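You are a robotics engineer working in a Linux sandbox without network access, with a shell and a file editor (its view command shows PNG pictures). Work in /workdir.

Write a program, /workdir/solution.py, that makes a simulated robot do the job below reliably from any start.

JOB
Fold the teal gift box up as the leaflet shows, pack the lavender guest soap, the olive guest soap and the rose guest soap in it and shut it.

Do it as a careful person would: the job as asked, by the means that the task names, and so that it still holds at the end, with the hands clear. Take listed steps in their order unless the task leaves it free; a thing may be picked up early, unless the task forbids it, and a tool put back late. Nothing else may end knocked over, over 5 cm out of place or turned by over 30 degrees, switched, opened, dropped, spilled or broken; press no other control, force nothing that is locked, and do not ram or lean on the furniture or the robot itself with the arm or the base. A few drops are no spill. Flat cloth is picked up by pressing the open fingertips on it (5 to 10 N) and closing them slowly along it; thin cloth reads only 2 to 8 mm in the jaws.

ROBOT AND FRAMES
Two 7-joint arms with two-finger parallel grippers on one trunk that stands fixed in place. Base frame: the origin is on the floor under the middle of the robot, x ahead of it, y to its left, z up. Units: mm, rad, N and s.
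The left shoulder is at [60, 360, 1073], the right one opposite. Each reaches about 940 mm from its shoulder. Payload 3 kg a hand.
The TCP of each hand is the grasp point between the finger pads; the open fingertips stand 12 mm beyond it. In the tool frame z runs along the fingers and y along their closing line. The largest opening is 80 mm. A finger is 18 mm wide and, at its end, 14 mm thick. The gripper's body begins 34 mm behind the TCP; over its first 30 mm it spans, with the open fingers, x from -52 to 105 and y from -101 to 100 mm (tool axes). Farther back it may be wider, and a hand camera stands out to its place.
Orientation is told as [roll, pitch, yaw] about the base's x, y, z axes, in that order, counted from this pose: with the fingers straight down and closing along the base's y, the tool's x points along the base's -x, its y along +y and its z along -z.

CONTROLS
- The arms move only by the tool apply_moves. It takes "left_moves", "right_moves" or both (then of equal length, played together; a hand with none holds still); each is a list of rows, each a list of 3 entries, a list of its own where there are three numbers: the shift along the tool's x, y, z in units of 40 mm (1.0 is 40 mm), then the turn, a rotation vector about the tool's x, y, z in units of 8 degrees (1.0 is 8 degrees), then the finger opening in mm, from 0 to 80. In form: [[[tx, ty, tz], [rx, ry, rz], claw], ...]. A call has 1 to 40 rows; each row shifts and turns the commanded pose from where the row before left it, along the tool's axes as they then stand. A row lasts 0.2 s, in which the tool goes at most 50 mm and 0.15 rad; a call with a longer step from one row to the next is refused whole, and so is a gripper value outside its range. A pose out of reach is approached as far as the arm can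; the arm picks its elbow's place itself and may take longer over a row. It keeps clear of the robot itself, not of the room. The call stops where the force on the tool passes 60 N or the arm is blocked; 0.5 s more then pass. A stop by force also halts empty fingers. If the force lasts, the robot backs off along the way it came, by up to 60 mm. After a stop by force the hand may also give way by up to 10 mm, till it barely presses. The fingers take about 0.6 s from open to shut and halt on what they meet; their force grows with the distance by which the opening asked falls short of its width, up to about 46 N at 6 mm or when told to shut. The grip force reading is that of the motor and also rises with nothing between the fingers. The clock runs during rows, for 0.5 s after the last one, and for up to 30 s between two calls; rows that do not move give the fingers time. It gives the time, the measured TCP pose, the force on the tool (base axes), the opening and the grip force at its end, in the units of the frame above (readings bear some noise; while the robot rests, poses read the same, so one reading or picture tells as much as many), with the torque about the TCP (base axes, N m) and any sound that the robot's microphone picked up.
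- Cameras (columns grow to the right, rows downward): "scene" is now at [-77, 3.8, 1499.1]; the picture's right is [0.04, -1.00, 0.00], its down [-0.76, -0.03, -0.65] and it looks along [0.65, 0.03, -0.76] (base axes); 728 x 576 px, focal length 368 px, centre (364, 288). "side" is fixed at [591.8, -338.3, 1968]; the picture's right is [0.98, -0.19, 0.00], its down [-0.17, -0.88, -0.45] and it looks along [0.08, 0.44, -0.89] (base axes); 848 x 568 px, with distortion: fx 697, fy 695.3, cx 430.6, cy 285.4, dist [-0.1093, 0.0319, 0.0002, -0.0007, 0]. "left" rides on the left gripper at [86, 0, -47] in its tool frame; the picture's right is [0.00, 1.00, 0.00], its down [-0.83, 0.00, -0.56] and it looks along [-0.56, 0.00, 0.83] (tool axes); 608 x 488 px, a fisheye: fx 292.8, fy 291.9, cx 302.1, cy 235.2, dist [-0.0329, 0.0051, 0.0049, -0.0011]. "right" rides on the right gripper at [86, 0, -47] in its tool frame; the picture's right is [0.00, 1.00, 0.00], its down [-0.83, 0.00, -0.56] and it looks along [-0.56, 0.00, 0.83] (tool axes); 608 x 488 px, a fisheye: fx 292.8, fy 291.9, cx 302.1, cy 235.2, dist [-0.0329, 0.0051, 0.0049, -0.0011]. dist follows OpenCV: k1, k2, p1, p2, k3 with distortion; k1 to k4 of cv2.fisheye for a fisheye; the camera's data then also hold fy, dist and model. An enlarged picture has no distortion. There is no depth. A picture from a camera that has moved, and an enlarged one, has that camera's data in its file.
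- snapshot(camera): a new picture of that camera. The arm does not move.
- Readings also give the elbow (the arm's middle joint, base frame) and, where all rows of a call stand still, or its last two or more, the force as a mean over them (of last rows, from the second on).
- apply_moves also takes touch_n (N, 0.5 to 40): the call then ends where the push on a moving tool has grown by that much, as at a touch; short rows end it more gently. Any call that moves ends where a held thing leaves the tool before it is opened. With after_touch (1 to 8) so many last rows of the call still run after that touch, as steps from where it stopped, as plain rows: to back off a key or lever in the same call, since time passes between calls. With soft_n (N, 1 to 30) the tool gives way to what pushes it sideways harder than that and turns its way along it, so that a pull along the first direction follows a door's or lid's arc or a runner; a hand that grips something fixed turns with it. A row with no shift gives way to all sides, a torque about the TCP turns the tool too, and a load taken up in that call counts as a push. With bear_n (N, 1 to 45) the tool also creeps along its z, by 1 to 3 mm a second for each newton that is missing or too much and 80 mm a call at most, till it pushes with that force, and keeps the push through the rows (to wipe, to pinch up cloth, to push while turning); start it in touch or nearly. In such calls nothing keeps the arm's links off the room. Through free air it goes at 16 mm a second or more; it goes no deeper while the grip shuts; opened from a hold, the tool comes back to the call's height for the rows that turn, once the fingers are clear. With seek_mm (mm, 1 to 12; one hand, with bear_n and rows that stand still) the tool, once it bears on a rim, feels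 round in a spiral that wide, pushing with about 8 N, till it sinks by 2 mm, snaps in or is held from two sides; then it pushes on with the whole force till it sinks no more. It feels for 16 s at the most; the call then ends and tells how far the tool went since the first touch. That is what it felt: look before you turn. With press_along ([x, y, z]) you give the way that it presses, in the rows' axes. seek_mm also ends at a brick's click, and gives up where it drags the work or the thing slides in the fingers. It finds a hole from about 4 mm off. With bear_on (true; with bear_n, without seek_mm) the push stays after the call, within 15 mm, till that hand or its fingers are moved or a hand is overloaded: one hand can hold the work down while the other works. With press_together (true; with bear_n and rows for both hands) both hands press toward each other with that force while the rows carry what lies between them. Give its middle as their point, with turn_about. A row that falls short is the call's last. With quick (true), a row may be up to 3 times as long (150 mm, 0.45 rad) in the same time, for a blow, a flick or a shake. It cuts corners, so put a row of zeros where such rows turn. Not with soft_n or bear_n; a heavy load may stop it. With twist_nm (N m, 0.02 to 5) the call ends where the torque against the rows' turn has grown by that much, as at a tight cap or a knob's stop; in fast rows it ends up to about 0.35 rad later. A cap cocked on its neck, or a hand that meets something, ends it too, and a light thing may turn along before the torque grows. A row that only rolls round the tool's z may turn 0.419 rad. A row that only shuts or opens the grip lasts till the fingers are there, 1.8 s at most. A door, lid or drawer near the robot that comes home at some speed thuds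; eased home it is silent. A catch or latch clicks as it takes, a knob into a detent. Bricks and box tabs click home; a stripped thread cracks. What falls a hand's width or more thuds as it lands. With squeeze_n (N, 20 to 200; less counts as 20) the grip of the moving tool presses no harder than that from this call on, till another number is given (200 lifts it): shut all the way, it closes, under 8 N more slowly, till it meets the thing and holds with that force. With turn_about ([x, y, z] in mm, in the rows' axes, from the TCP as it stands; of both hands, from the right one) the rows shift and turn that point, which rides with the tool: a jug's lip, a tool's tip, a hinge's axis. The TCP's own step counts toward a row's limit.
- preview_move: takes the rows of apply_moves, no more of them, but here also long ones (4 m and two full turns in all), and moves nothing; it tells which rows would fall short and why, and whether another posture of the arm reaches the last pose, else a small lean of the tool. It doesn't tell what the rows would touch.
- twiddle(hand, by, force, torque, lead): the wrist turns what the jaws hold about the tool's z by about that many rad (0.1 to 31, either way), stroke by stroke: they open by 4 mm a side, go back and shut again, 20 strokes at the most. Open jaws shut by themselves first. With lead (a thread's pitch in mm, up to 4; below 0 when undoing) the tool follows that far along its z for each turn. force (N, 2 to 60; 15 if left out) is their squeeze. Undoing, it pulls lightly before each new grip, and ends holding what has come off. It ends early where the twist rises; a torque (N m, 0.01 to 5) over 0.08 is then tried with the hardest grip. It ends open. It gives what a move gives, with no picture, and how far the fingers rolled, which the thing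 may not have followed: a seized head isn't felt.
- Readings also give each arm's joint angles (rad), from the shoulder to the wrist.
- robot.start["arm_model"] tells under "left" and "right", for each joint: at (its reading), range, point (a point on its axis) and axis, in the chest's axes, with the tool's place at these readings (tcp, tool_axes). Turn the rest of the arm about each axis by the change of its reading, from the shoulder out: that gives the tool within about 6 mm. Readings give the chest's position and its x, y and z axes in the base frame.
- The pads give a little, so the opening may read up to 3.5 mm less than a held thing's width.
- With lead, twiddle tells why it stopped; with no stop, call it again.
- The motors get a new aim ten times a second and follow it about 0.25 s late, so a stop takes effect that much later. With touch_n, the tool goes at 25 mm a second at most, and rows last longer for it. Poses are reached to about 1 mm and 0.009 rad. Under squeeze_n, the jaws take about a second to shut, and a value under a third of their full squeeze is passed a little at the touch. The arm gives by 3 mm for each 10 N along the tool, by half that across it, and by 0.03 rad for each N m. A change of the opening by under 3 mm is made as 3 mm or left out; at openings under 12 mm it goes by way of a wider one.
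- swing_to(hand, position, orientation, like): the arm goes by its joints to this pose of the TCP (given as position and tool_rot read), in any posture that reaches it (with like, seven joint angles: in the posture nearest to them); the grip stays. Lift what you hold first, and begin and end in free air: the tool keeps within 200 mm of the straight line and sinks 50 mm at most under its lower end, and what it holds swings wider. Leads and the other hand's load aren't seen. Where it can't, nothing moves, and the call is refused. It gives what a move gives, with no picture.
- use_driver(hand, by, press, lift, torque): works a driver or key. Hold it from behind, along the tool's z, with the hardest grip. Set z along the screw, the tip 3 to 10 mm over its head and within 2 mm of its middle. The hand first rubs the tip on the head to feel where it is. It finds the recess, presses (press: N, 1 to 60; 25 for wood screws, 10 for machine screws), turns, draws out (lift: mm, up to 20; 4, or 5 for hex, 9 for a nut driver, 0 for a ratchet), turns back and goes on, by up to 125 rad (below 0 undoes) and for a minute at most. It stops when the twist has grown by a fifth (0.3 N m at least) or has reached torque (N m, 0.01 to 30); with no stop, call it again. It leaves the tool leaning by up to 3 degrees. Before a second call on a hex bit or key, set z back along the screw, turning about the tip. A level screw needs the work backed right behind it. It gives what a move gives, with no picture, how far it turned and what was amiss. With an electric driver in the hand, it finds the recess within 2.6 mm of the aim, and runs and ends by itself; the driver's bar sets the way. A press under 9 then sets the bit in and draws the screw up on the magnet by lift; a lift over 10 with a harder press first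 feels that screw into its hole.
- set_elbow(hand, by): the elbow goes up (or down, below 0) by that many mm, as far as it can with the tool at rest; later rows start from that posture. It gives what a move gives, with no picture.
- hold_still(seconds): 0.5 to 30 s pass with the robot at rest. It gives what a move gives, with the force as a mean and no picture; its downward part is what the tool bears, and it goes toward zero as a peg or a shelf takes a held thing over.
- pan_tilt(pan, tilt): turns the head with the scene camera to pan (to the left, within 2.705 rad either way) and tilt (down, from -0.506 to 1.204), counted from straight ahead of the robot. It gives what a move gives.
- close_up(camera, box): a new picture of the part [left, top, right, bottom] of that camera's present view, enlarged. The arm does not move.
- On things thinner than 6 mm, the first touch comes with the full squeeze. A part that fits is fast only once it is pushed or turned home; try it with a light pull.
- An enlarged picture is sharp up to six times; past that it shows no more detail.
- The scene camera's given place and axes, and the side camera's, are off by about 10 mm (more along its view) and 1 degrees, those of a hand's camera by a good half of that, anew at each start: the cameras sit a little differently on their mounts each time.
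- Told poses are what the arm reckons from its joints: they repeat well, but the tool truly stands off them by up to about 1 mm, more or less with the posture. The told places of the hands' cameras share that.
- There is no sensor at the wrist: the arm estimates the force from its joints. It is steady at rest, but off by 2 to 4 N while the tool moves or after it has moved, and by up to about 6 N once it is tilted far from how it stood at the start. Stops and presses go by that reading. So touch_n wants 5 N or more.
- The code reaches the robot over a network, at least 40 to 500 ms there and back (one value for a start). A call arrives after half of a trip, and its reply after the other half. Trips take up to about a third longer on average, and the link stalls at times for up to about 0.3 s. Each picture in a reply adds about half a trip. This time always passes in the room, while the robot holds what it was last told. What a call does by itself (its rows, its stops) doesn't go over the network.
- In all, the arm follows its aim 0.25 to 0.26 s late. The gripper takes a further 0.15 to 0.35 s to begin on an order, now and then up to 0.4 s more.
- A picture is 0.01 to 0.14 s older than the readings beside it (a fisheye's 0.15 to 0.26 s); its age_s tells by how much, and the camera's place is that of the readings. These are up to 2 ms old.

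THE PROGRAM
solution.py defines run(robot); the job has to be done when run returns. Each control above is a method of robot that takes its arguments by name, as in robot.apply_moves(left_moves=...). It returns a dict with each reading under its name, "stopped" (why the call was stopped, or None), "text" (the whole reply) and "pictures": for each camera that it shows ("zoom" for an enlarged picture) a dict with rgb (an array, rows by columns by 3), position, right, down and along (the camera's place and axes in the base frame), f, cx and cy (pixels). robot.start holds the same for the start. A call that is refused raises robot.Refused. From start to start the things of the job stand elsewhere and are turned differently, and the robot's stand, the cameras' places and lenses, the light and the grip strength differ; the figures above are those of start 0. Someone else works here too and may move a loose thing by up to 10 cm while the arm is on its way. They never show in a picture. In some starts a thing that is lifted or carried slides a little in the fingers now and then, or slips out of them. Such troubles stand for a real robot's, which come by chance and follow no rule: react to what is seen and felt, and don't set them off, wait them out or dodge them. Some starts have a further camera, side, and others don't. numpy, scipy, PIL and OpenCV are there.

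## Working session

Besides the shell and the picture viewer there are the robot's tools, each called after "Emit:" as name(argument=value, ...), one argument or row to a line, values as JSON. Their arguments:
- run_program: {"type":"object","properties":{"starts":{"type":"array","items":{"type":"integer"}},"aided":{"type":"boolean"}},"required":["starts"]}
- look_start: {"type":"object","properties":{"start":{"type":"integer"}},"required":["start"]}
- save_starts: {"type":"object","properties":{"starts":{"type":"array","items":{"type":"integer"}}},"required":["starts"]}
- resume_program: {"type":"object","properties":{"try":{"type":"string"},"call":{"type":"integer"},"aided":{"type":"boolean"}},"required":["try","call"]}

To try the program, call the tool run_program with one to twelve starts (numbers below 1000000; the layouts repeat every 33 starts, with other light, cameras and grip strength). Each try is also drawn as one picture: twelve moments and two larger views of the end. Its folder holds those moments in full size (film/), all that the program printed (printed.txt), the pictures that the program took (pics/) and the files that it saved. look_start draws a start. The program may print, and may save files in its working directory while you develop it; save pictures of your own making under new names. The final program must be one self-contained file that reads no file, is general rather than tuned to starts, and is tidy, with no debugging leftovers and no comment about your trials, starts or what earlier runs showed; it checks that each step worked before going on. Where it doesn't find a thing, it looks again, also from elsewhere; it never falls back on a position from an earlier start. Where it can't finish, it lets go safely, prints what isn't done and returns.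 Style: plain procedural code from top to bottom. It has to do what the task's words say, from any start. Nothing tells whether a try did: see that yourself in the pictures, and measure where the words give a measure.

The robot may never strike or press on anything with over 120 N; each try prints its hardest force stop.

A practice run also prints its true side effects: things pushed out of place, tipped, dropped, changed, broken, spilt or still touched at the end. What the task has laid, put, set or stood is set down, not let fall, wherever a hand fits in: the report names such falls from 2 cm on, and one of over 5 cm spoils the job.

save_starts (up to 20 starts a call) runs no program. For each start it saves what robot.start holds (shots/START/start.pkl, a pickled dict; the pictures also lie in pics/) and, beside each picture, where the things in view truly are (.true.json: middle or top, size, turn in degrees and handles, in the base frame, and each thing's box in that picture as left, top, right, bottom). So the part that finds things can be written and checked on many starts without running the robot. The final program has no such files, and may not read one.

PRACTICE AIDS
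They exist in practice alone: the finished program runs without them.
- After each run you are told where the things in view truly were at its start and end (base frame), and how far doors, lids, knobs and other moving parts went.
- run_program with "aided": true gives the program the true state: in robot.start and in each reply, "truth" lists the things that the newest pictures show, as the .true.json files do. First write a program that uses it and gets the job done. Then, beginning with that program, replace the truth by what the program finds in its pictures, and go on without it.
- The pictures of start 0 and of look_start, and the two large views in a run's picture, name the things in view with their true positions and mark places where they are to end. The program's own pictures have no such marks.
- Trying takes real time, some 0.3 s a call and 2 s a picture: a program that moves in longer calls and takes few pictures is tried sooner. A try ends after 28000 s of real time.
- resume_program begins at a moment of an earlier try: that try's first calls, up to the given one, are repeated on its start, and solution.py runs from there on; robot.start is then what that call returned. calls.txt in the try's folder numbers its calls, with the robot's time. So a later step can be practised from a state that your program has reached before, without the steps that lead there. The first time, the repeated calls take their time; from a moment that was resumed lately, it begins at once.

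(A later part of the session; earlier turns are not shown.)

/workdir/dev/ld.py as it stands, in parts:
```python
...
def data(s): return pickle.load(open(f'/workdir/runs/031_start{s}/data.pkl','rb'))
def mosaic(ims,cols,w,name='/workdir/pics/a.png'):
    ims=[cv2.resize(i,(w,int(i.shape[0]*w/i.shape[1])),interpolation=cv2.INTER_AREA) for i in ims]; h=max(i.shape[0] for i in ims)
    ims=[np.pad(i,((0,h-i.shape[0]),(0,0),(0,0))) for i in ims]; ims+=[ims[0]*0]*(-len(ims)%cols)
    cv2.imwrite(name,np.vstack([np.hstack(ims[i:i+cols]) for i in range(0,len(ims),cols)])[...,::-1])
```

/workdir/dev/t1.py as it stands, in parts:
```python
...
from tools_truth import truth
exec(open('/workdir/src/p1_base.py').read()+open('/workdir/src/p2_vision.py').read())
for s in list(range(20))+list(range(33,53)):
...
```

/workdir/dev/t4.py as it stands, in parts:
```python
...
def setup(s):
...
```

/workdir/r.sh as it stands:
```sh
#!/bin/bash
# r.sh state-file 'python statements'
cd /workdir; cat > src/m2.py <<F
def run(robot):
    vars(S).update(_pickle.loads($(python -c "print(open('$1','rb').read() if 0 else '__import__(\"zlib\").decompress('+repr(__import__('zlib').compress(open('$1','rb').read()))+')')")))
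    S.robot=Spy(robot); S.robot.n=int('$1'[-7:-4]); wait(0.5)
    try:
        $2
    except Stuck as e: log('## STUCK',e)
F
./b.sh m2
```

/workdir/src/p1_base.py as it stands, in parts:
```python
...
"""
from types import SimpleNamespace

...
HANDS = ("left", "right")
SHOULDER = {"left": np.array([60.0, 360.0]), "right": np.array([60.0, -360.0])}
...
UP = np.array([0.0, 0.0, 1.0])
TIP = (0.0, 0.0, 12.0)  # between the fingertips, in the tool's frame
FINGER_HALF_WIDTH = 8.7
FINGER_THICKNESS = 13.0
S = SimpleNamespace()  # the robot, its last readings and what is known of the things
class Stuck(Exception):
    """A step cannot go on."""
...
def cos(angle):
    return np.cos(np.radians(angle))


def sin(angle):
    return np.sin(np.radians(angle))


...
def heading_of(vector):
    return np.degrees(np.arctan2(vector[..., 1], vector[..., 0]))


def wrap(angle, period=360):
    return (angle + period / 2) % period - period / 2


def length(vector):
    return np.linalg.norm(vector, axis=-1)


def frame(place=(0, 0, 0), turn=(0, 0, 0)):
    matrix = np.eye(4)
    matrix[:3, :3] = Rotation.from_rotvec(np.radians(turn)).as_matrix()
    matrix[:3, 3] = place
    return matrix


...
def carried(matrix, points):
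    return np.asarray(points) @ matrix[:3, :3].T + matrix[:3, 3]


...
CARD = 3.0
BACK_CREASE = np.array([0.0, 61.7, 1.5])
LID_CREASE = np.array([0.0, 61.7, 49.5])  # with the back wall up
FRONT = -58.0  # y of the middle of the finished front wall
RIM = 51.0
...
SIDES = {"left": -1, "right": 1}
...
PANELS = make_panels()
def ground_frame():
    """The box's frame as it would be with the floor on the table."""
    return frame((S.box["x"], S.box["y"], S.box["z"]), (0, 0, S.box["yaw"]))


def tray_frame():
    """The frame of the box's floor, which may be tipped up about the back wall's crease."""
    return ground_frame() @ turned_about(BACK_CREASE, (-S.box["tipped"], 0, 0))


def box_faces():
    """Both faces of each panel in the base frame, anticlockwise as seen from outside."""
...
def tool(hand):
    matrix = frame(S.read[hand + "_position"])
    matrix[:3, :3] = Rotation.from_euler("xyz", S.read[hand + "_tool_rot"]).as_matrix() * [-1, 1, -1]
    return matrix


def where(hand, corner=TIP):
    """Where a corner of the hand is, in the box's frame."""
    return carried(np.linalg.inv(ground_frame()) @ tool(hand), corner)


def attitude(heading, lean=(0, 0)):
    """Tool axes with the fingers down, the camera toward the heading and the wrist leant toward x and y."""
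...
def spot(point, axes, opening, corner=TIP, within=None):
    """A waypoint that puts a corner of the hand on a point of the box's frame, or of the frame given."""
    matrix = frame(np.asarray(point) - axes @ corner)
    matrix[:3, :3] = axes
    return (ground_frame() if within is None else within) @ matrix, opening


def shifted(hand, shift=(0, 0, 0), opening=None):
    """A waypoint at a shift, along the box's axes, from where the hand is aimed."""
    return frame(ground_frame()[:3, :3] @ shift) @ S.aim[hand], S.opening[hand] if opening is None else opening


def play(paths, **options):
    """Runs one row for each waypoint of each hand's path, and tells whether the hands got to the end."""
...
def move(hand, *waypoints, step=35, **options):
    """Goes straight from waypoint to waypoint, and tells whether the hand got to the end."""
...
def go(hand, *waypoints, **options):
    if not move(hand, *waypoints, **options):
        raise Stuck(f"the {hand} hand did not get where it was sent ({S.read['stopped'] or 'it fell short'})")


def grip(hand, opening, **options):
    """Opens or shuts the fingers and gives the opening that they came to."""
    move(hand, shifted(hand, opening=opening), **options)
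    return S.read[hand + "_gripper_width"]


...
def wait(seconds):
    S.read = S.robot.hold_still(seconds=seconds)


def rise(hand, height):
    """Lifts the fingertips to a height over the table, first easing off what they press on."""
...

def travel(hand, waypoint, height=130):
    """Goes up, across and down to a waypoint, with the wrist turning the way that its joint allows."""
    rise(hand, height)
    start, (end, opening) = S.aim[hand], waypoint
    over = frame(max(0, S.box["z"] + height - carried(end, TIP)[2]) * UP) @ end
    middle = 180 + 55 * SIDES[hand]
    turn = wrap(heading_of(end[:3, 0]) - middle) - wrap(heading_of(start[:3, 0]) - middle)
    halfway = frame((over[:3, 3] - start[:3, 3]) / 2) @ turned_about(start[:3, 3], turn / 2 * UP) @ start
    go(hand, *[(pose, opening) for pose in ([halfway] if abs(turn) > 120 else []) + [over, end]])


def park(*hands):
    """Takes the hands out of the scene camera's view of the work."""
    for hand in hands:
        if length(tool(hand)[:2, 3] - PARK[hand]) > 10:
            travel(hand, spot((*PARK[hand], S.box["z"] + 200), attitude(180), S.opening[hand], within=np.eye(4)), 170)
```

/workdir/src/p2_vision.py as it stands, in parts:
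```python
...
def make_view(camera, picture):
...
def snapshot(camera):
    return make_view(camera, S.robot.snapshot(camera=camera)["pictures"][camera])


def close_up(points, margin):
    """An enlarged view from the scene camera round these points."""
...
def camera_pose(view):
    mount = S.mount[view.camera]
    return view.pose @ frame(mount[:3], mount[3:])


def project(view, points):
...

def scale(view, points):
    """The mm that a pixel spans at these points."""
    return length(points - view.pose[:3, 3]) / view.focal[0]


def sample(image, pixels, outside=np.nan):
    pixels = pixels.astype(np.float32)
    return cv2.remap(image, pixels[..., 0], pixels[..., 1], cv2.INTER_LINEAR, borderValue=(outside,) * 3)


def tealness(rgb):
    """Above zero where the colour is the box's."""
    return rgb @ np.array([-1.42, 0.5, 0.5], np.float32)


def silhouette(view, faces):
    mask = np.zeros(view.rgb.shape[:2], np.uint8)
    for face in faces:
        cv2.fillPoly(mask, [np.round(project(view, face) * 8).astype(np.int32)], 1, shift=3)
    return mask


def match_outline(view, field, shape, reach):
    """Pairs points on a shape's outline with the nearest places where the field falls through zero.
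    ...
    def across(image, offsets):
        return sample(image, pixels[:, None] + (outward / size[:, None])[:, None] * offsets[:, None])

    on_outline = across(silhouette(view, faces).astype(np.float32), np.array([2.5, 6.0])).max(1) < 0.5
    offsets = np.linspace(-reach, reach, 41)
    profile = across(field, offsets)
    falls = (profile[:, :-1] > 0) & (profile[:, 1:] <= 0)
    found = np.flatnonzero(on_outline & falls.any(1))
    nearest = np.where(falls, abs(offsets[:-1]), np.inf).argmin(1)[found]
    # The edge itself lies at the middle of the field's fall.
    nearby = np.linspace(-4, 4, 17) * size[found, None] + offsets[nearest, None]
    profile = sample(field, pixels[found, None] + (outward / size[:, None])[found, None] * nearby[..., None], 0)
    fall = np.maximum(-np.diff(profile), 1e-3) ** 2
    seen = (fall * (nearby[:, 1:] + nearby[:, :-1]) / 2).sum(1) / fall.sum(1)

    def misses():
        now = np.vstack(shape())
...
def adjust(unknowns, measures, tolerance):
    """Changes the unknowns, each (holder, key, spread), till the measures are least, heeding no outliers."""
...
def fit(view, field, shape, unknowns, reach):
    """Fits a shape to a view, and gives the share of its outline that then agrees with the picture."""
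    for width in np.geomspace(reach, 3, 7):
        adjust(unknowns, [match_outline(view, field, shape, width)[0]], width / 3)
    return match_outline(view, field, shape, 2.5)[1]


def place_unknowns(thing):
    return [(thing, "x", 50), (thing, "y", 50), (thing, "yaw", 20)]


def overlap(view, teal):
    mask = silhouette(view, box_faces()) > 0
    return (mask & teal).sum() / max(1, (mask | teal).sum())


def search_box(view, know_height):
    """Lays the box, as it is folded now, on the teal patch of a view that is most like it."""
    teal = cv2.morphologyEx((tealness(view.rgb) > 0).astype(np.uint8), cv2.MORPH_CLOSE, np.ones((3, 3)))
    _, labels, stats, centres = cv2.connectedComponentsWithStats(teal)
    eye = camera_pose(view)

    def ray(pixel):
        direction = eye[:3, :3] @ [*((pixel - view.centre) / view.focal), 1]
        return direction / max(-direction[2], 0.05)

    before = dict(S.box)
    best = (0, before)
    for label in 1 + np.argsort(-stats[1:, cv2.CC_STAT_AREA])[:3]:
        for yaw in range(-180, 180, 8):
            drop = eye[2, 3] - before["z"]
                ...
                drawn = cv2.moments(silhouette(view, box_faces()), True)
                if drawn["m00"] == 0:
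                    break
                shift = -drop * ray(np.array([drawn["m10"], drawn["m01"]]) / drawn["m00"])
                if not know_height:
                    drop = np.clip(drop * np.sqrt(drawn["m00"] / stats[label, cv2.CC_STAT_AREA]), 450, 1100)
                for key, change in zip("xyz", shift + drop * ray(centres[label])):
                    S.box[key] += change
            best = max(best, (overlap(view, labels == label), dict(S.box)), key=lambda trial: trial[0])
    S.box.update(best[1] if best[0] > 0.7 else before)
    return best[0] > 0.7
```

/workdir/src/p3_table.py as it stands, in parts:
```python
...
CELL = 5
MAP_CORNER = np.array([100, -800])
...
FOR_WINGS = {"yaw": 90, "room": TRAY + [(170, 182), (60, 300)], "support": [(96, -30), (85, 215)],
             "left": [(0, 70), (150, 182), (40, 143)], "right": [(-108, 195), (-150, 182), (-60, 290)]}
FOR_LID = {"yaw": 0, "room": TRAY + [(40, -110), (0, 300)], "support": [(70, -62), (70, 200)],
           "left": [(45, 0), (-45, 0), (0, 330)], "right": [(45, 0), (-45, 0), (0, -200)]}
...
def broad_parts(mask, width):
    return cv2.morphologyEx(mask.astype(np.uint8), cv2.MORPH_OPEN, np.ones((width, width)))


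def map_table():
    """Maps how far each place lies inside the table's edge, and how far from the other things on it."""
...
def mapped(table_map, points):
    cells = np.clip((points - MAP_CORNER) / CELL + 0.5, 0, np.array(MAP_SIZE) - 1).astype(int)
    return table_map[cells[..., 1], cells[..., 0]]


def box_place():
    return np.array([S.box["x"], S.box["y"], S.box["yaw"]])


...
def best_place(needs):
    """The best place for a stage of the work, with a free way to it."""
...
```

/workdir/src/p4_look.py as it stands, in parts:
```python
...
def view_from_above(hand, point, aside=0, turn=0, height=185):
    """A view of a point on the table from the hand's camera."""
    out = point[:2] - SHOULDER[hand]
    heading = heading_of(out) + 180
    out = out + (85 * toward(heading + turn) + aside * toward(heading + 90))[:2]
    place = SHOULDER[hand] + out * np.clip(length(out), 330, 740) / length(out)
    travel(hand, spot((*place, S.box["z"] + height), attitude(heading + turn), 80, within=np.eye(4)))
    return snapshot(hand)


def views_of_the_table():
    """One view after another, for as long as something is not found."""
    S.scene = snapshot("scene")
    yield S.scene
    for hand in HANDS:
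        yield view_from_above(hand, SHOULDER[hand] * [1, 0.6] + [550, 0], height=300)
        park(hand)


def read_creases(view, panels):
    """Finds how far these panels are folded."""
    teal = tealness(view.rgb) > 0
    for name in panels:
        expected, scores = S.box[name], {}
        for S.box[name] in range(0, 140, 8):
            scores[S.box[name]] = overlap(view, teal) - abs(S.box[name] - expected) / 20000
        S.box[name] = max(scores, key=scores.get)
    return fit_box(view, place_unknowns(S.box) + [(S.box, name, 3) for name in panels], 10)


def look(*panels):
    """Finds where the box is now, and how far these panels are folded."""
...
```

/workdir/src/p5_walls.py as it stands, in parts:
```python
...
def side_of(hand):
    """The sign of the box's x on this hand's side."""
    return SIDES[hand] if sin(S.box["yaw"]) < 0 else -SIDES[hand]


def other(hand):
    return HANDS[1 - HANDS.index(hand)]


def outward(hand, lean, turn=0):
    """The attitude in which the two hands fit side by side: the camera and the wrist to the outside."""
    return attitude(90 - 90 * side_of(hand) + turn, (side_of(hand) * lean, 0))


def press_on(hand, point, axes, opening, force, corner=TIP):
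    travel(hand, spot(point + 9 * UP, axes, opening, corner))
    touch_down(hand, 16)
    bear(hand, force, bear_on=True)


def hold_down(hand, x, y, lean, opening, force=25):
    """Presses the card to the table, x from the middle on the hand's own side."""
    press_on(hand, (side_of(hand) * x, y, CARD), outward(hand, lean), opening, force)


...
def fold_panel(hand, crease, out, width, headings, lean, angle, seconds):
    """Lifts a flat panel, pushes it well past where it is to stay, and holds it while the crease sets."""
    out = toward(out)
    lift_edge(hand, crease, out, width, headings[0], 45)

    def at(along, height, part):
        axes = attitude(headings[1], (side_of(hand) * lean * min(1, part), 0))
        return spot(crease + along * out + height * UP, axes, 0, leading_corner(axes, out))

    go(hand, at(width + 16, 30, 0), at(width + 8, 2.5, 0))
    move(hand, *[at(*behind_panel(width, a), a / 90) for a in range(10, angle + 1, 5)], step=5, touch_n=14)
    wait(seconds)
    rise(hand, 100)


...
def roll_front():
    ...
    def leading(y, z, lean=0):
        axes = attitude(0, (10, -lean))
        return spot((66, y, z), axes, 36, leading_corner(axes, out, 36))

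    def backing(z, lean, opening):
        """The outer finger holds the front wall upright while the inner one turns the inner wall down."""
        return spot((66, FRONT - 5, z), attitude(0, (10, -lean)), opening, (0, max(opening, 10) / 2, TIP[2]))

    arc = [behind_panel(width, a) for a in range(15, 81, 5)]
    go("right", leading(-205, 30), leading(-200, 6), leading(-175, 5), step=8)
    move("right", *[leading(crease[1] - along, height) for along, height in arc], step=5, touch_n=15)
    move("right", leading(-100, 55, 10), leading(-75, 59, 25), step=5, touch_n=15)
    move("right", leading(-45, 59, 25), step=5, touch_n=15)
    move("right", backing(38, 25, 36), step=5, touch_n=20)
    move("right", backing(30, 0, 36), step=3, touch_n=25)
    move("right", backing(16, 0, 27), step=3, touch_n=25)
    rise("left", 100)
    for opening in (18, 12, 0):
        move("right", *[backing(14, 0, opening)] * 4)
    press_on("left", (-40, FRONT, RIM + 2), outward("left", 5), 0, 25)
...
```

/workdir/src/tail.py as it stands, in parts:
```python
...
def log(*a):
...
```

View /workdir/pics/b.png

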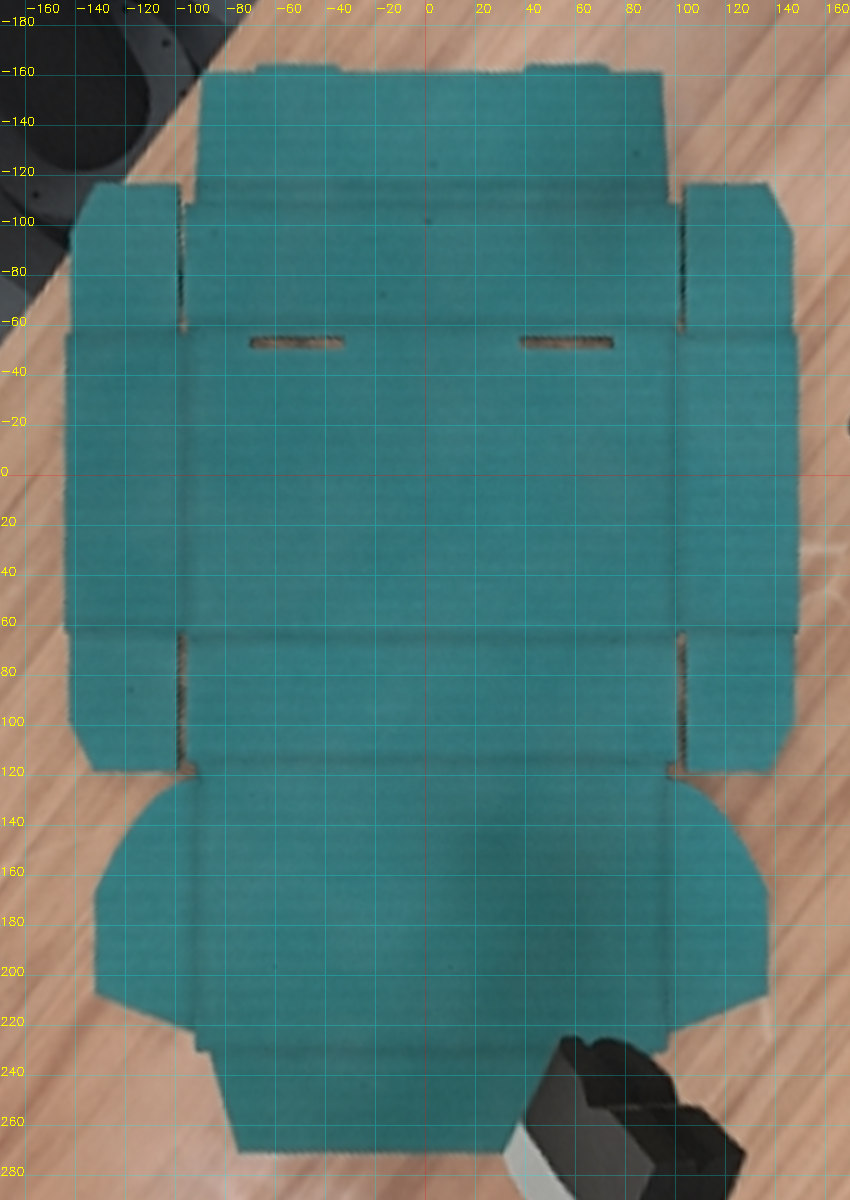

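View /workdir/pics/a.png

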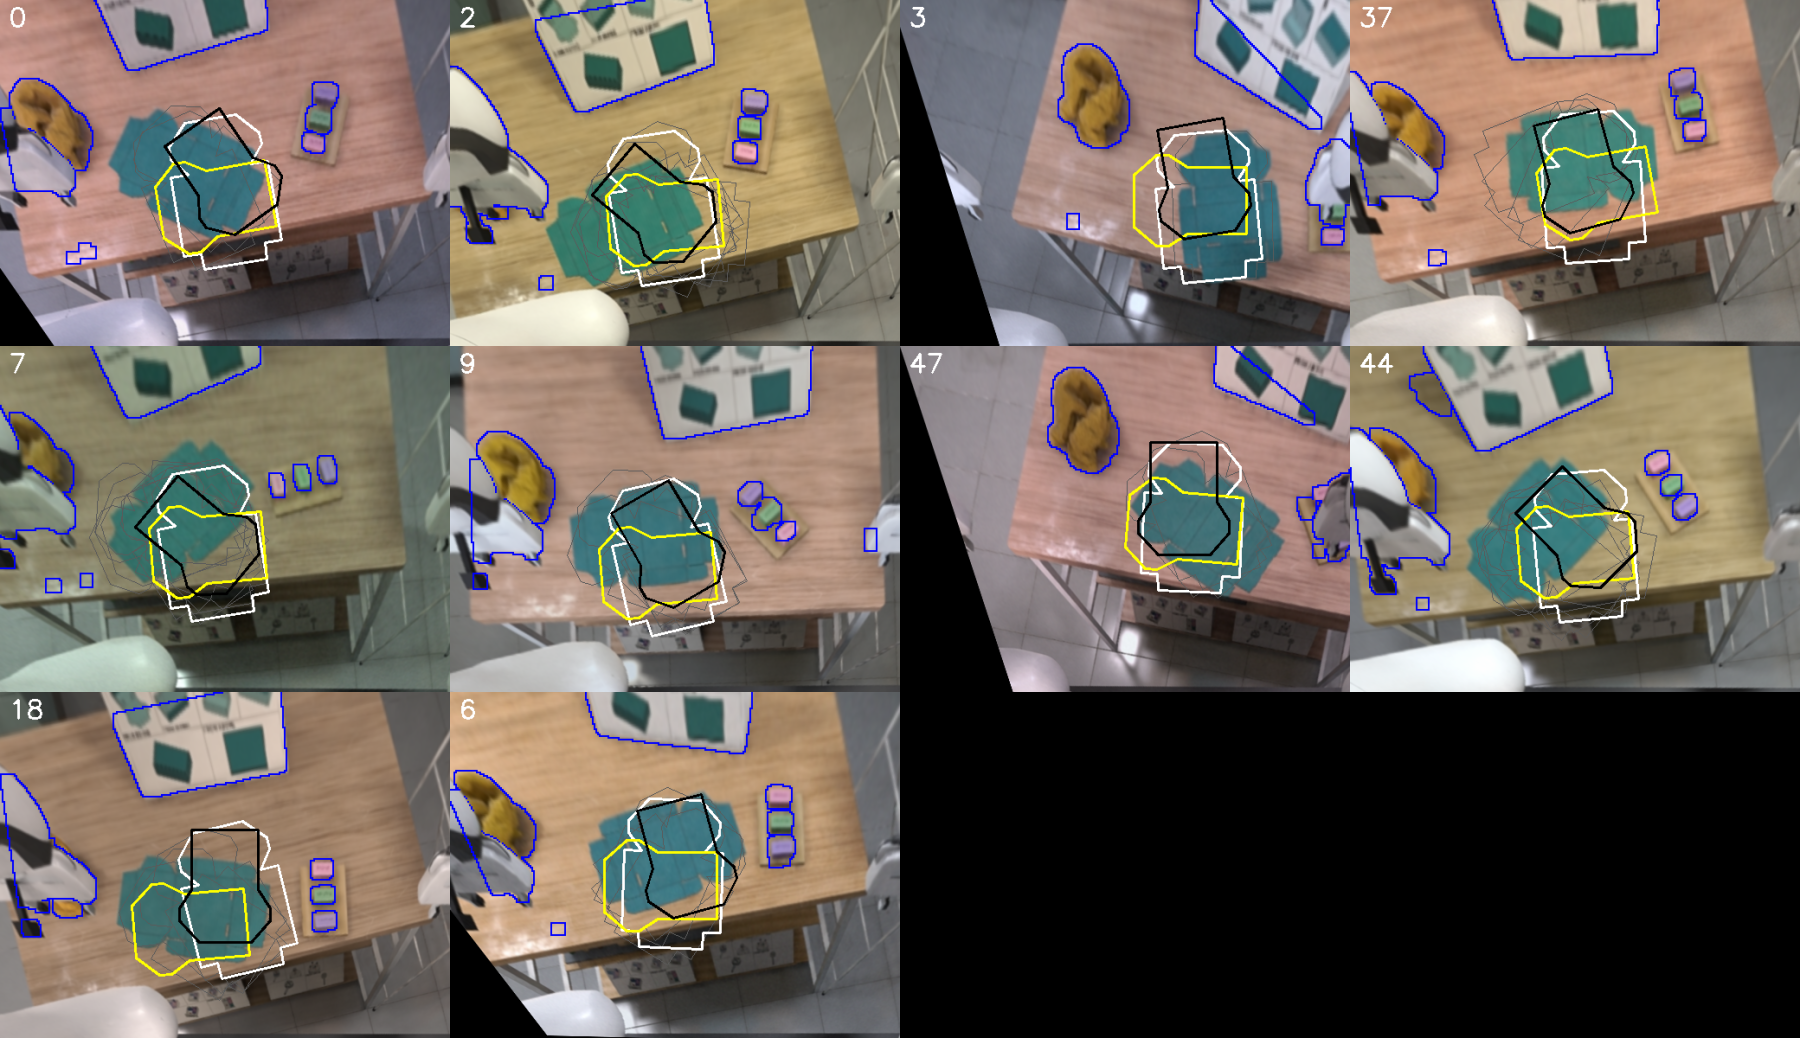

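```bash
cd /workdir/dev && cat > t6.py <<'E'
exec(open('t4.py').read().split("\nif __name__")[0])
import json
np.set_printoptions(precision=2)
def uv(c): return np.log(np.array([c[0],c[2]])/c[1])
R={}
for s in list(range(20))+list(range(33,53)):
  P=pickle.load(open(f'/workdir/shots/{s}/start.pkl','rb'))['pictures']
  for cam in P:
    d=json.load(open(f'/workdir/shots/{s}/pics/000_{cam}.true.json')); d=d if isinstance(d,list) else d['things']; T={t['name']:t for t in d}; im=P[cam]['rgb']*1.0
    if not all(n+' guest soap' in T for n in('lavender','olive','rose')): continue
    def box(n): return np.array([v for k,v in T[n].items() if 'box' in k][0],float).reshape(2,2)
    C={}
    for n in('lavender','olive','rose'):
        b=box(n+' guest soap'); c=b.mean(0); h=(b[1]-b[0])*0.2; C[n]=np.median(im[int(c[1]-h[1]):int(c[1]+h[1])+1,int(c[0]-h[0]):int(c[0]+h[0])+1].reshape(-1,3),0)
    b=box('olive guest soap'); c=b.mean(0); h=(b[1]-b[0]).mean()*3; C['table']=np.median(im[max(0,int(c[1]-h*.7)):int(c[1]+h*.7)+1,max(0,int(c[0]-h)):int(c[0]+h)+1].reshape(-1,3),0)
    t=im[tealness(im)>10]
    if len(t)>1000: C['teal']=np.median(t,0)
    for k in C: R.setdefault(k,[]).append([*(uv(C[k])-(uv(C['table']) if k!='table' else 0)),np.log(C[k].mean()/C['table'].mean())])
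for k,v in R.items(): v=np.array(v); print(k,len(v),*[np.percentile(v[:,i],[0,5,50,95,100]) for i in range(3)], np.percentile(np.degrees(np.arctan2(v[:,1],v[:,0]))%360,[0,5,50,95,100]).round())
ims=[]
for s in (0,2,7,47):
    D=data(s); ims+=[D['soaps']['rgb'],D[[k for k in D if k.startswith('soap_')][0]]['rgb']]
mosaic(ims,4,360)
E
python t6.py
```

```text
Traceback (most recent call last):
  File "/workdir/dev/t6.py", line 14, in <module>
    b=box(n+' guest soap'); c=b.mean(0); h=(b[1]-b[0])*0.2; C[n]=np.median(im[int(c[1]-h[1]):int(c[1]+h[1])+1,int(c[0]-h[0]):int(c[0]+h[0])+1].reshape(-1,3),0)
  File "/workdir/dev/t6.py", line 11, in box
    def box(n): return np.array([v for k,v in T[n].items() if 'box' in k][0],float).reshape(2,2)
                                ~~~~~~~~~~~~~~~~~~~~~~~~~~~~~~~~~~~~~~~~~^^^
IndexError: list index out of range
```

```bash
cd /workdir/dev && python -c "
import json;d=json.load(open('/workdir/shots/0/pics/000_scene.true.json'));print([t for t in (d if isinstance(d,list) else d['things']) if 'olive' in t['name']])"; sed -i "s/if 'box' in k\]/if isinstance(v,list) and len(v)==4 and np.ndim(v)==1]/" t6.py; python t6.py
```

```text
[{'name': 'olive guest soap', 'centre': [772.0, -26.0, 763.0], 'size': [60.0, 36.0, 21.0], 'yaw': 77.0, 'tilt': 0, 'foot_top_z': [753.0, 774.0], 'box': [372, 227, 393, 242]}]Traceback (most recent call last):
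  File "/workdir/dev/t6.py", line 14, in <module>
    b=box(n+' guest soap'); c=b.mean(0); h=(b[1]-b[0])*0.2; C[n]=np.median(im[int(c[1]-h[1]):int(c[1]+h[1])+1,int(c[0]-h[0]):int(c[0]+h[0])+1].reshape(-1,3),0)
  File "/workdir/dev/t6.py", line 11, in box
    def box(n): return np.array([v for k,v in T[n].items() if isinstance(v,list) and len(v)==4 and np.ndim(v)==1][0],float).reshape(2,2)
                                ~~~~~~~~~~~~~~~~~~~~~~~~~~~~~~~~~~~~~~~~~~~~~~~~~~~~~~~~~~~~~~~~~~~~~~~~~~~~~~~~~^^^
IndexError: list index out of range
```

```bash
cd /workdir/dev && sed -i "s/all(n+' guest soap' in T for/all('box' in T.get(n+' guest soap',{}) for/" t6.py; python t6.py 2>&1 | tail -8
```

```text
  return _methods._mean(a, axis=axis, dtype=dtype,
numpy/_core/_methods.py:136: RuntimeWarning: invalid value encountered in divide
  ret = um.true_divide(
lavender 157 [-0.12 -0.08 -0.01  0.09  0.31] [0.35 0.42 0.55 0.7  0.8 ] [-0.37 -0.22  0.13  0.33  0.63] [ 57.  81.  91.  99. 104.]
olive 157 [-0.6  -0.55 -0.42 -0.34 -0.09] [-0.21 -0.15 -0.03  0.15  0.24] [-0.48 -0.22  0.    0.18  0.23] [148. 159. 184. 198. 237.]
rose 157 [nan nan nan nan nan] [nan nan nan nan nan] [nan nan nan nan nan] [nan nan nan nan nan]
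table 157 [-0.11  0.04  0.17  0.3   0.38] [-0.57 -0.4  -0.26 -0.08 -0.04] [0. 0. 0. 0. 0.] [225. 278. 307. 339. 349.]
teal 157 [-1.12 -0.99 -0.86 -0.72 -0.62] [0.08 0.11 0.24 0.42 0.48] [-0.86 -0.48 -0.31 -0.09  0.1 ] [148. 155. 165. 173. 175.]
```

```bash
cd /workdir && python - <<'E'
s=open('src/p5_walls.py').read()
a=s.index('    move("right", leading(-100, 55, 10)'); 
s=s[:a]+'''    move("right", leading(-100, 55, 10), leading(-75, 59, 25), backing(38, 25, 36), step=5, touch_n=20)
    # An ear that the inner wall has drawn in blocks it, and springs back when the wall is eased.
    for _ in range(5):
        if move("right", backing(30, 0, 36), step=3, touch_n=22):
            break
        move("right", shifted("right", 6 * out), shifted("right", 6 * out + 6 * UP), backing(38, 25, 36), step=3)
    else:
        raise Stuck("the inner wall does not go down over the ears")
    go("right", backing(16, 0, 27), step=3, touch_n=25)
    rise("left", 100)
    for opening in (18, 12, 0):
        move("right", *[backing(14, 0, opening)] * 4)
    press_on("left", (-40, FRONT, RIM + 2), outward("left", 5), 0, 25)
    grip("right", 30)
    rise("right", 100)
    S.box.update({name: 90 for name in PANELS if name.endswith(("side", "ear", "top", "inner wall", "front wall"))})
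    look("front wall")
    if S.clicks < 2 or S.box["front wall"] < 80:
        raise Stuck("the tabs did not click home")


'''
s=s.replace('    rise(hand, 100)\n','    rise(hand, 100)\n')
open('src/p5_walls.py','w').write(s)
s=open('src/p1_base.py').read()
s=s.replace('''def travel(hand, waypoint, height=130):
    """Goes up, across and down to a waypoint, with the wrist turning the way that its joint allows."""
''','''def wrist_turn(hand, pose):
    """How far the wrist is turned from the middle of its range."""
    return wrap(heading_of(pose[:3, 0]) - heading_of(SHOULDER[hand] - pose[:2, 3]) - 45 * SIDES[hand])


def travel(hand, waypoint, height=None):
    """Goes up, across and down to a waypoint, with the wrist turning the way that its joint allows."""
    height = height or max(100, np.vstack(box_faces())[:, 2].max() - S.box["z"] + 50)
''').replace('''    middle = 180 + 55 * SIDES[hand]
    turn = wrap(heading_of(end[:3, 0]) - middle) - wrap(heading_of(start[:3, 0]) - middle)
''','''    turn = wrist_turn(hand, end) - wrist_turn(hand, start)
    turn += wrap(heading_of(end[:3, 0]) - heading_of(start[:3, 0]) - turn)
''').replace("within=np.eye(4)), 170)","within=np.eye(4)))")
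open('src/p1_base.py','w').write(s)
s=open('src/p4_look.py').read()
s=s.replace('for S.box[name] in range(0, 140, 8):','for S.box[name] in np.arange(expected + 16, -8, -8):')
open('src/p4_look.py','w').write(s)
E
cat > src/p6_lid.py <<'E'
# ---------------------------------------------------------------- back wall, wings and flap

def on_front_wall(heading, opening, height=30):
    return spot((0, FRONT, height), attitude(heading), opening, within=tray_frame())


def take_tray(place):
    """Takes the box by its front wall, so that the wrist can turn with it to a place; gives the hand's heading."""
    turn = wrap(place[2] - S.box["yaw"])
    heading = min((0, 180), key=lambda h: abs(wrist_turn("left", on_front_wall(h, 0)[0]) + turn / 2))
    travel("left", on_front_wall(heading, 40, 70))
    go("left", on_front_wall(heading, 40), step=8, touch_n=8)
    if not 6 < grip("left", 0) < 14:
        raise Stuck("the fingers did not get the front wall")
    return heading


def carry_tray(heading, **changes):
    """Slides, turns or tips the box that the left hand holds."""
    before, path = dict(S.box), []
    rows = int(max(abs(change) / (15 if key in "xy" else 4) for key, change in changes.items())) + 1
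    for row in range(1, rows + 1):
        S.box.update({key: before[key] + change * row / rows for key, change in changes.items()})
        path.append(on_front_wall(heading, 0))
    go("left", *path)


def slide_tray(heading, place):
    x, y, yaw = place - box_place()
    carry_tray(heading, x=x, y=y, yaw=wrap(yaw))


def leave_tray(heading):
    grip("left", 40)
    go("left", on_front_wall(heading, 40, 75), step=12)


def bring_tray(needs):
    place = best_place(needs)
    heading = take_tray(place)
    slide_tray(heading, place)
    leave_tray(heading)
    look()


def fold_back_wall():
    """Tips the tray up against the back wall, which the table holds, and leaves the box resting on its lid."""
    place = best_place(FOR_WINGS)
    heading = take_tray(place)
    carry_tray(heading, tipped=92 - S.box["tipped"])
    wait(3)
    carry_tray(heading, tipped=-48)
    slide_tray(heading, place)
    leave_tray(heading)
    look("tipped")


def fold_wing(hand):
    side = side_of(hand)
    name = "left wing" if side < 0 else "right wing"
    hold_down(other(hand), 67, 196, 12, 20)
    fold_panel(hand, (side * 92, 189, 0), 90 - 90 * side, 40, (90, 90), 0, 170, 5)
    S.box[name] = 99
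    look(name)
    if S.box[name] < 88:
        raise Stuck("the wing did not stay in")


def fold_flap():
    """Leaves the flap short of square, so that it will press against the front wall and hold the lid shut."""
    hold_down("left", 12, 148, 8, 36, 30)
    heading = 90 - 90 * side_of("right")
    fold_panel("right", (side_of("right") * 60, 222.7, 0), 90, 40, (heading, heading), 8, 120, 1)
    S.box["flap"] = 66
    look("flap")
    if S.box["flap"] < 45:
        raise Stuck("the flap did not stay in")


def stand_tray():
    """Brings the box to where it is packed and shut, and sets it back on its floor."""
    place = best_place(FOR_LID)
    heading = take_tray(place)
    slide_tray(heading, place)
    S.box["back wall"] = S.box["tipped"]
    carry_tray(heading, tipped=-S.box["tipped"])
    leave_tray(heading)
    look("back wall")


def shut_lid():
    """The left hand pushes the lid over while the right one first holds the box and then tucks the flap in."""
    def along(angle):
        return np.array([0, cos(angle), sin(angle)])

    def behind_lid(angle, shift=(0, 0, 0)):
        opening = np.interp(angle, [70, 110], [0, 80])
        point = BACK_CREASE + np.interp(angle, [40, 75], [155, 128]) * along(angle)
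        if angle > 90:
            point = LID_CREASE + 80 * along(angle)
        return spot(point + CARD / 2 * along(angle - 90) + shift, attitude(180, (0, 38)), opening,
                    (0, -opening / 2 - FINGER_THICKNESS, TIP[2]))

    def on_flap(lid, flap, gap=CARD / 2):
        point = LID_CREASE + 113 * along(lid) + 21 * along(lid + flap) + gap * along(lid + flap - 90)
        return spot(point, axes, 50, corner)

    axes, corner = attitude(270, (0, -33)), (-FINGER_HALF_WIDTH, 0, TIP[2])
    press_on("right", (0, FRONT - 0.5, RIM), axes, 50, 15, corner)
    first = min(S.box["back wall"] - 9, 80)
    travel("left", behind_lid(first, (0, 15, 0)))
    move("left", *[behind_lid(angle) for angle in np.linspace(first, 90, 20)], touch_n=15)
    move("left", *[behind_lid(angle) for angle in range(95, 151, 5)], touch_n=15)
    go("right", shifted("right", (0, -3, 8)), shifted("right", (0, -26, 36)), on_flap(150, 60, 14), step=8)
    S.aim["right"] = tool("right")
    go("right", on_flap(150, 60, 6))
    angles = [*np.linspace((150, 60), (152, 112), 12), *np.linspace((153, 112), (163, 112), 8)]
    play({"left": [behind_lid(lid) for lid, _ in angles], "right": [on_flap(*both) for both in angles]})
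    go("right", shifted("right", (0, -60, 30)), step=20)
    park("right")
    move("left", *[behind_lid(angle) for angle in (166, 169, 172)], touch_n=15)
    go("left", shifted("left", (0, 20, 40)), step=10)
    travel("left", spot((0, -35, RIM + 30), attitude(90), 60), 110)
    move("left", spot((0, -35, RIM + 1), attitude(90), 60), step=4, touch_n=15)
    wait(3)
    rise("left", 120)
    S.box.update({"back wall": 90, "lid": 90, "flap": 90, "left wing": 90, "right wing": 90})
    look("lid")


E
cat > src/p7_soaps.py <<'E'
# ---------------------------------------------------------------- the soaps

# Colours against the table's, as the logarithms of red and of blue over green.
SOAPS = {"lavender": (0.0, 0.55), "olive": (-0.42, -0.03), "rose": (0.2, 0.32)}
SURROUNDINGS = [(0, 0), (-0.02, -0.25), (-0.17, 0.24), (-0.86, 0.24)]  # table, board, grey things, box
SOAP_SIZES = [(60, 36, 21), (60, 21, 36)]


def soap_faces(soap):
    pose = frame((soap["x"], soap["y"], soap["z"]), soap["yaw"] * UP)
    half = np.array(soap["size"]) / 2 - 0.7  # its edges are rounded
    ring = np.array([(1, -1, 0), (1, 1, 0), (-1, 1, 0), (-1, -1, 0)])
    top, bottom = carried(pose, (ring + UP) * half), carried(pose, (ring - UP) * half)
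    return [top, bottom[::-1]] + [np.array([bottom[k - 1], bottom[k], top[k], top[k - 1]]) for k in range(4)]


def tints(view):
    """A view's colours against the table's."""
    tint = np.log((view.rgb[..., ::2] + 4) / (view.rgb[..., 1:2] + 4))
    bare = MAP_CORNER + CELL * np.argwhere((S.inside > 30) & (S.room > 60))[::5, ::-1]
    pixels = project(view, np.insert(bare.astype(float), 2, S.box["z"], -1))[None]
    seen = sample(view.rgb, pixels, 0)
    seen = (seen.min(-1) > 30) & (tealness(seen) < 0)
    return tint - (np.median(sample(tint, pixels, 0)[seen], 0) if seen.any() else 0)


def likeness(tint, name, colour):
    """Above zero where a tint is nearer to this soap's colour than to any other."""
    others = SURROUNDINGS + [SOAPS[other_name] for other_name in SOAPS if other_name != name]
    return (np.min([length(tint - rival) for rival in others], 0) - length(tint - colour)).astype(np.float32)


def spot_soap(view, name):
    """The soap as a view shows it, with the share of its outline that is seen, or None."""
    tint, best = tints(view), None
    patches = broad_parts((likeness(tint, name, SOAPS[name]) > 0) & (view.rgb.max(-1) > 40), 5)
    _, labels, stats, centres = cv2.connectedComponentsWithStats(patches)
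    for label in 1 + np.argsort(-stats[1:, cv2.CC_STAT_AREA])[:8]:
        middle = seen_at(view, centres[label], S.box["z"] + 20)
        area = stats[label, cv2.CC_STAT_AREA] * scale(view, middle) ** 2
        if not 700 < area < 6000 or mapped(S.inside, middle[:2]) < 0:
            continue
        field = likeness(tint, name, np.median(tint[labels == label], 0))
        for size, yaw in product(SOAP_SIZES, range(0, 180, 45)):
            soap = dict(zip("xyz", middle), yaw=yaw, size=size, view=view, field=field)
            soap["share"] = fit(view, field, partial(soap_faces, soap), place_unknowns(soap) + [(soap, "z", 1)], 16)
            soap["merit"] = overlap(view, soap_faces(soap), labels == label) - 0.03 * SOAP_SIZES.index(size)
            if best is None or soap["merit"] > best["merit"]:
                best = soap
    return best


def find_soap(name):
    for view in views_of_the_table():
        soap = spot_soap(view, name)
        if soap and view.camera == "scene":
            soap = spot_soap(close_up(np.vstack(soap_faces(soap)), 150), name)
        if soap and (soap["share"] > 0.7 or in_box(soap)):
            return soap
    raise Stuck(f"the {name} soap is not to be seen")


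def soap_in_box_frame(soap):
    return carried(np.linalg.inv(ground_frame()), [soap[key] for key in "xyz"])


def in_box(soap):
    return (abs(soap_in_box_frame(soap)[:2]) < (88, 50)).all()


def arm_stretch(hand, pose):
    """The distance from the shoulder to the wrist."""
    out = carried(pose, (0, 0, -207)) - [*SHOULDER[hand], S.read["chest position"][2]]
    return np.hypot(out @ pose[:3, 2], length(out @ pose[:3, :2]) - 88)


def choose_grasp(soap, hands):
    """The hand, pose and lean that take a soap by its ends as upright as the arm's reach allows."""
    grasps = []
    for hand, turn, lean, sideways in product(hands, (-90, 90), range(-8, 41, 4), range(-12, 13, 4)):
        within = frame([soap[key] for key in "xyz"], (soap["yaw"] + turn) * UP)
        depth = min(soap["size"][2] / 2 - 7, 16 - soap["size"][2] / 2) - lean / 12
        pose, _ = spot((0, 0, -depth), attitude(0, (-lean, sideways)), 80, within=within)
        strain = max(0, arm_stretch(hand, pose) - 698) + max(0, abs(wrist_turn(hand, pose)) - 150)
        grasps.append((abs(lean) + 2 * abs(sideways) + 3 * strain + abs(wrist_turn(hand, pose)) / 60
                       + arm_stretch(hand, pose) / 50, hand, pose, lean))
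    return min(grasps, key=lambda grasp: grasp[0])[1:]


def take_soap(name, soap):
    """Looks at the soap from close by and takes it; gives the hand, its lean and the soap's middle in its frame."""
    for _ in range(4):
        hand, pose, lean = choose_grasp(soap, HANDS)
        park(other(hand))
        travel(hand, (pose @ frame((0, 0, -90)), 80))
        earlier, soap = soap, spot_soap(snapshot(hand), name)
        if soap is None:
            break
        if np.hypot(soap["x"] - earlier["x"], soap["y"] - earlier["y"]) > 15:
            continue
        for width in (10, 6, 4, 3):
            matches = [match_outline(seen["view"], seen["field"], partial(soap_faces, soap), width) for seen in (earlier, soap)]
            adjust(place_unknowns(soap) + [(soap, "z", 2)], [misses for misses, _ in matches], width / 3)
        hand, pose, lean = choose_grasp(soap, [hand])
        go(hand, (pose @ frame((0, 0, -35)), 80))
        go(hand, (pose, 80), step=5, touch_n=7)
        if not 54 < grip(hand, 0, squeeze_n=30) < 64:
            raise Stuck(f"the fingers did not get the {name} soap")
        return hand, lean, carried(np.linalg.inv(tool(hand)), [soap[key] for key in "xyz"])
    raise Stuck(f"the {name} soap is not where it was seen")


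def pack_soap(name):
    """Lays a soap across the box, in the place that is freest."""
    soap = find_soap(name)
    if not in_box(soap):
        taken = [soap_in_box_frame(packed)[0] for packed in S.packed.values()]
        x = max((48, 0, -48), key=lambda place: min([abs(place - used) for used in taken] + [42]))
        hand, lean, middle = take_soap(name, soap)
        # A soap that was taken at a slant comes down on one edge and settles away from the camera.
        x -= 18 * (1 - cos(lean)) * np.sign(lean) + 10.5 * sin(lean)
        low = 85 if where(hand)[1] < 60 else None
        go(hand, (tool(hand) @ frame((0, 0, -30)) if lean > 10 else shifted(hand, 30 * UP)[0], 0), step=10)
        travel(hand, spot((x, 5, 85), attitude(180), 0, middle * [1, 0, 1]), low)
        move(hand, shifted(hand, -76 * UP), step=4, touch_n=6)
        if where(hand)[2] > 40:
            raise Stuck(f"the {name} soap did not go down into the box")
        grip(hand, 67)
        rise(hand, 85)
        look()
        soap = find_soap(name)
    if not in_box(soap):
        raise Stuck(f"the {name} soap is not in the box")
    S.packed[name] = soap


E
python - <<'E'
s=open('/workdir/src/p2_vision.py').read()
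s=s.replace('''def overlap(view, teal):
    mask = silhouette(view, box_faces()) > 0
    return (mask & teal).sum() / max(1, (mask | teal).sum())''','''def overlap(view, faces, patch):
    mask = silhouette(view, faces) > 0
    return (mask & patch).sum() / max(1, (mask | patch).sum())''')
s=s.replace('overlap(view, labels == label)','overlap(view, box_faces(), labels == label)')
s=s.replace('''def scale(view''','''def seen_at(view, pixel, z):
    """The point at this height that a pixel shows."""
    across = (pixel - view.centre) / view.focal
    if view.fisheye is not None:
        angles = np.linspace(0, 1.5, 100)
        angle = np.interp(length(across), angles * np.polyval([*view.fisheye[::-1], 1], angles ** 2), angles)
        across = across * np.tan(angle) / (length(across) + 1e-9)
    eye = camera_pose(view)
    ray = eye[:3, :3] @ [*across, 1]
    return eye[:3, 3] + ray * (eye[2, 3] - z) / max(-ray[2], 0.05)


def scale(view''')
a=s.index('    eye = camera_pose(view)\n\n    def ray'); b=s.index('            best = max(best')
s=s[:a]+'''    before, eye = dict(S.box), view.pose[2, 3]
    best = (0, before)
    for label in 1 + np.argsort(-stats[1:, cv2.CC_STAT_AREA])[:3]:
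        for yaw in range(-180, 180, 8):
            S.box.update(zip("xy", seen_at(view, centres[label], before["z"])), z=before["z"], yaw=yaw)
            for _ in range(3):
                drawn = cv2.moments(silhouette(view, box_faces()), True)
                if drawn["m00"] == 0:
                    break
                middle = seen_at(view, np.array([drawn["m10"], drawn["m01"]]) / drawn["m00"], S.box["z"])
                if not know_height:
                    too_large = np.sqrt(drawn["m00"] / stats[label, cv2.CC_STAT_AREA])
                    S.box["z"] = eye - np.clip((eye - S.box["z"]) * too_large, 450, 1100)
                for key, change in zip("xy", seen_at(view, centres[label], S.box["z"]) - middle):
                    S.box[key] += change
'''+s[b:]
s=s.replace('''    nearest = np.where(falls''','''    if len(found) == 0:
        return lambda: np.zeros(0), 0.0
    nearest = np.where(falls''')
open('/workdir/src/p2_vision.py','w').write(s)
s=open('/workdir/src/p4_look.py').read()
s=s.replace('overlap(view, teal)','overlap(view, box_faces(), teal)')
s=s.replace('''    for hand in HANDS:
        yield view_from_above(hand, SHOULDER[hand] * [1, 0.6] + [550, 0], height=300)
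''','''    for hand, x, y in (("right", 560, -200), ("left", 650, 50), ("left", 600, 350)):
        yield view_from_above(hand, np.array([x, y]), height=230)
''')
open('/workdir/src/p4_look.py','w').write(s)
s=open('/workdir/src/p1_base.py').read()
s=s.replace('from types import','from functools import partial\nfrom itertools import product\nfrom types import')
open('/workdir/src/p1_base.py','w').write(s)
E
cat > dev/t7.py <<'E'
exec(open('t4.py').read().split("\nif __name__")[0])
for s in STARTS:
    D=setup(s); map_table(); T=D['truth']; h=[k for k in D if k.startswith('soap_')][0]; o=[]; t0=time.time()
    S.mount[h[5:]][:]=0
    for v in (S.scene,make_view('scene',D['soaps']),make_view(h[5:],D[h])):
        for n in SOAPS:
            r=spot_soap(v,n); t=T[n+' guest soap']
            o.append('-' if r is None else f"{np.hypot(r['x']-t['centre'][0],r['y']-t['centre'][1]):.0f},{wrap(r['yaw']-t['yaw'],180):.0f},{r['share']*100:.0f}{'*'*SOAP_SIZES.index(r['size'])}")
        o.append('|')
    print(s,*o,round(time.time()-t0,1))
E
cd dev; python t7.py; cd ..; ./r.sh runs/036_start7/state217.pkl "S.packed={}; bring_tray(FOR_LID); keep(); fold_back_wall(); keep(); [(fold_wing(h),keep()) for h in HANDS]; fold_flap(); keep(); stand_tray(); keep(); [(pack_soap(n),keep()) for n in SOAPS]; shut_lid()"
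```

```text
0 13,-3,16 10,2,88 2091,40,37 | 11,1,97 10,1,100 12,0,100 | 6,-0,96 5,0,100 2,-0,99 | 3.0
2 2,-0,50 8,0,53 4,-1,91* | 2,0,95 2,0,100 1,-0,100 | 6,0,94 5,1,100 4,1,100 | 2.4
3 - 27,78,49 3,-2,67* | - - 7,0,98 | 3,-1,98 2,-0,100 5,-1,100 | 1.9
37 5,-20,48 - 8,-5,63 | 5,-1,96 6,-0,98 5,-0,100 | 4,-0,100 4,-0,100 5,-0,100 | 2.9
7 8,1,46 714,38,25* 4,1,72 | 5,-0,93 4,-0,100 2,-0,100 | 2,-0,98 3,0,96 3,0,100 | 3.1
9 8,-4,56* 519,-11,3* 6,-8,72* | 9,1,96 9,1,98 9,1,96 | 4,-0,100 3,0,100 2,1,100 | 2.3
47 - - 13,45,41 | - - 7,0,98 | 8,1,91 9,0,98 10,5,94 | 1.8
44 3,-12,45* 11,4,42 2,2,84 | 7,1,98 6,1,98 3,-0,98 | 6,0,100 5,0,100 4,-0,100 | 2.3
18 2,-1,84* 6,-2,85 3,1,91 | 3,-1,100 4,-1,100 2,-0,100 | 6,-0,95 5,0,100 5,-0,100 | 2.9
6 4,-1,58* 7,3,70 - | 3,-0,98 4,0,100 1,1,100 | 2,0,90 4,2,98 5,-0,100 | 2.3
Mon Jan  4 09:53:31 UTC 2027
```

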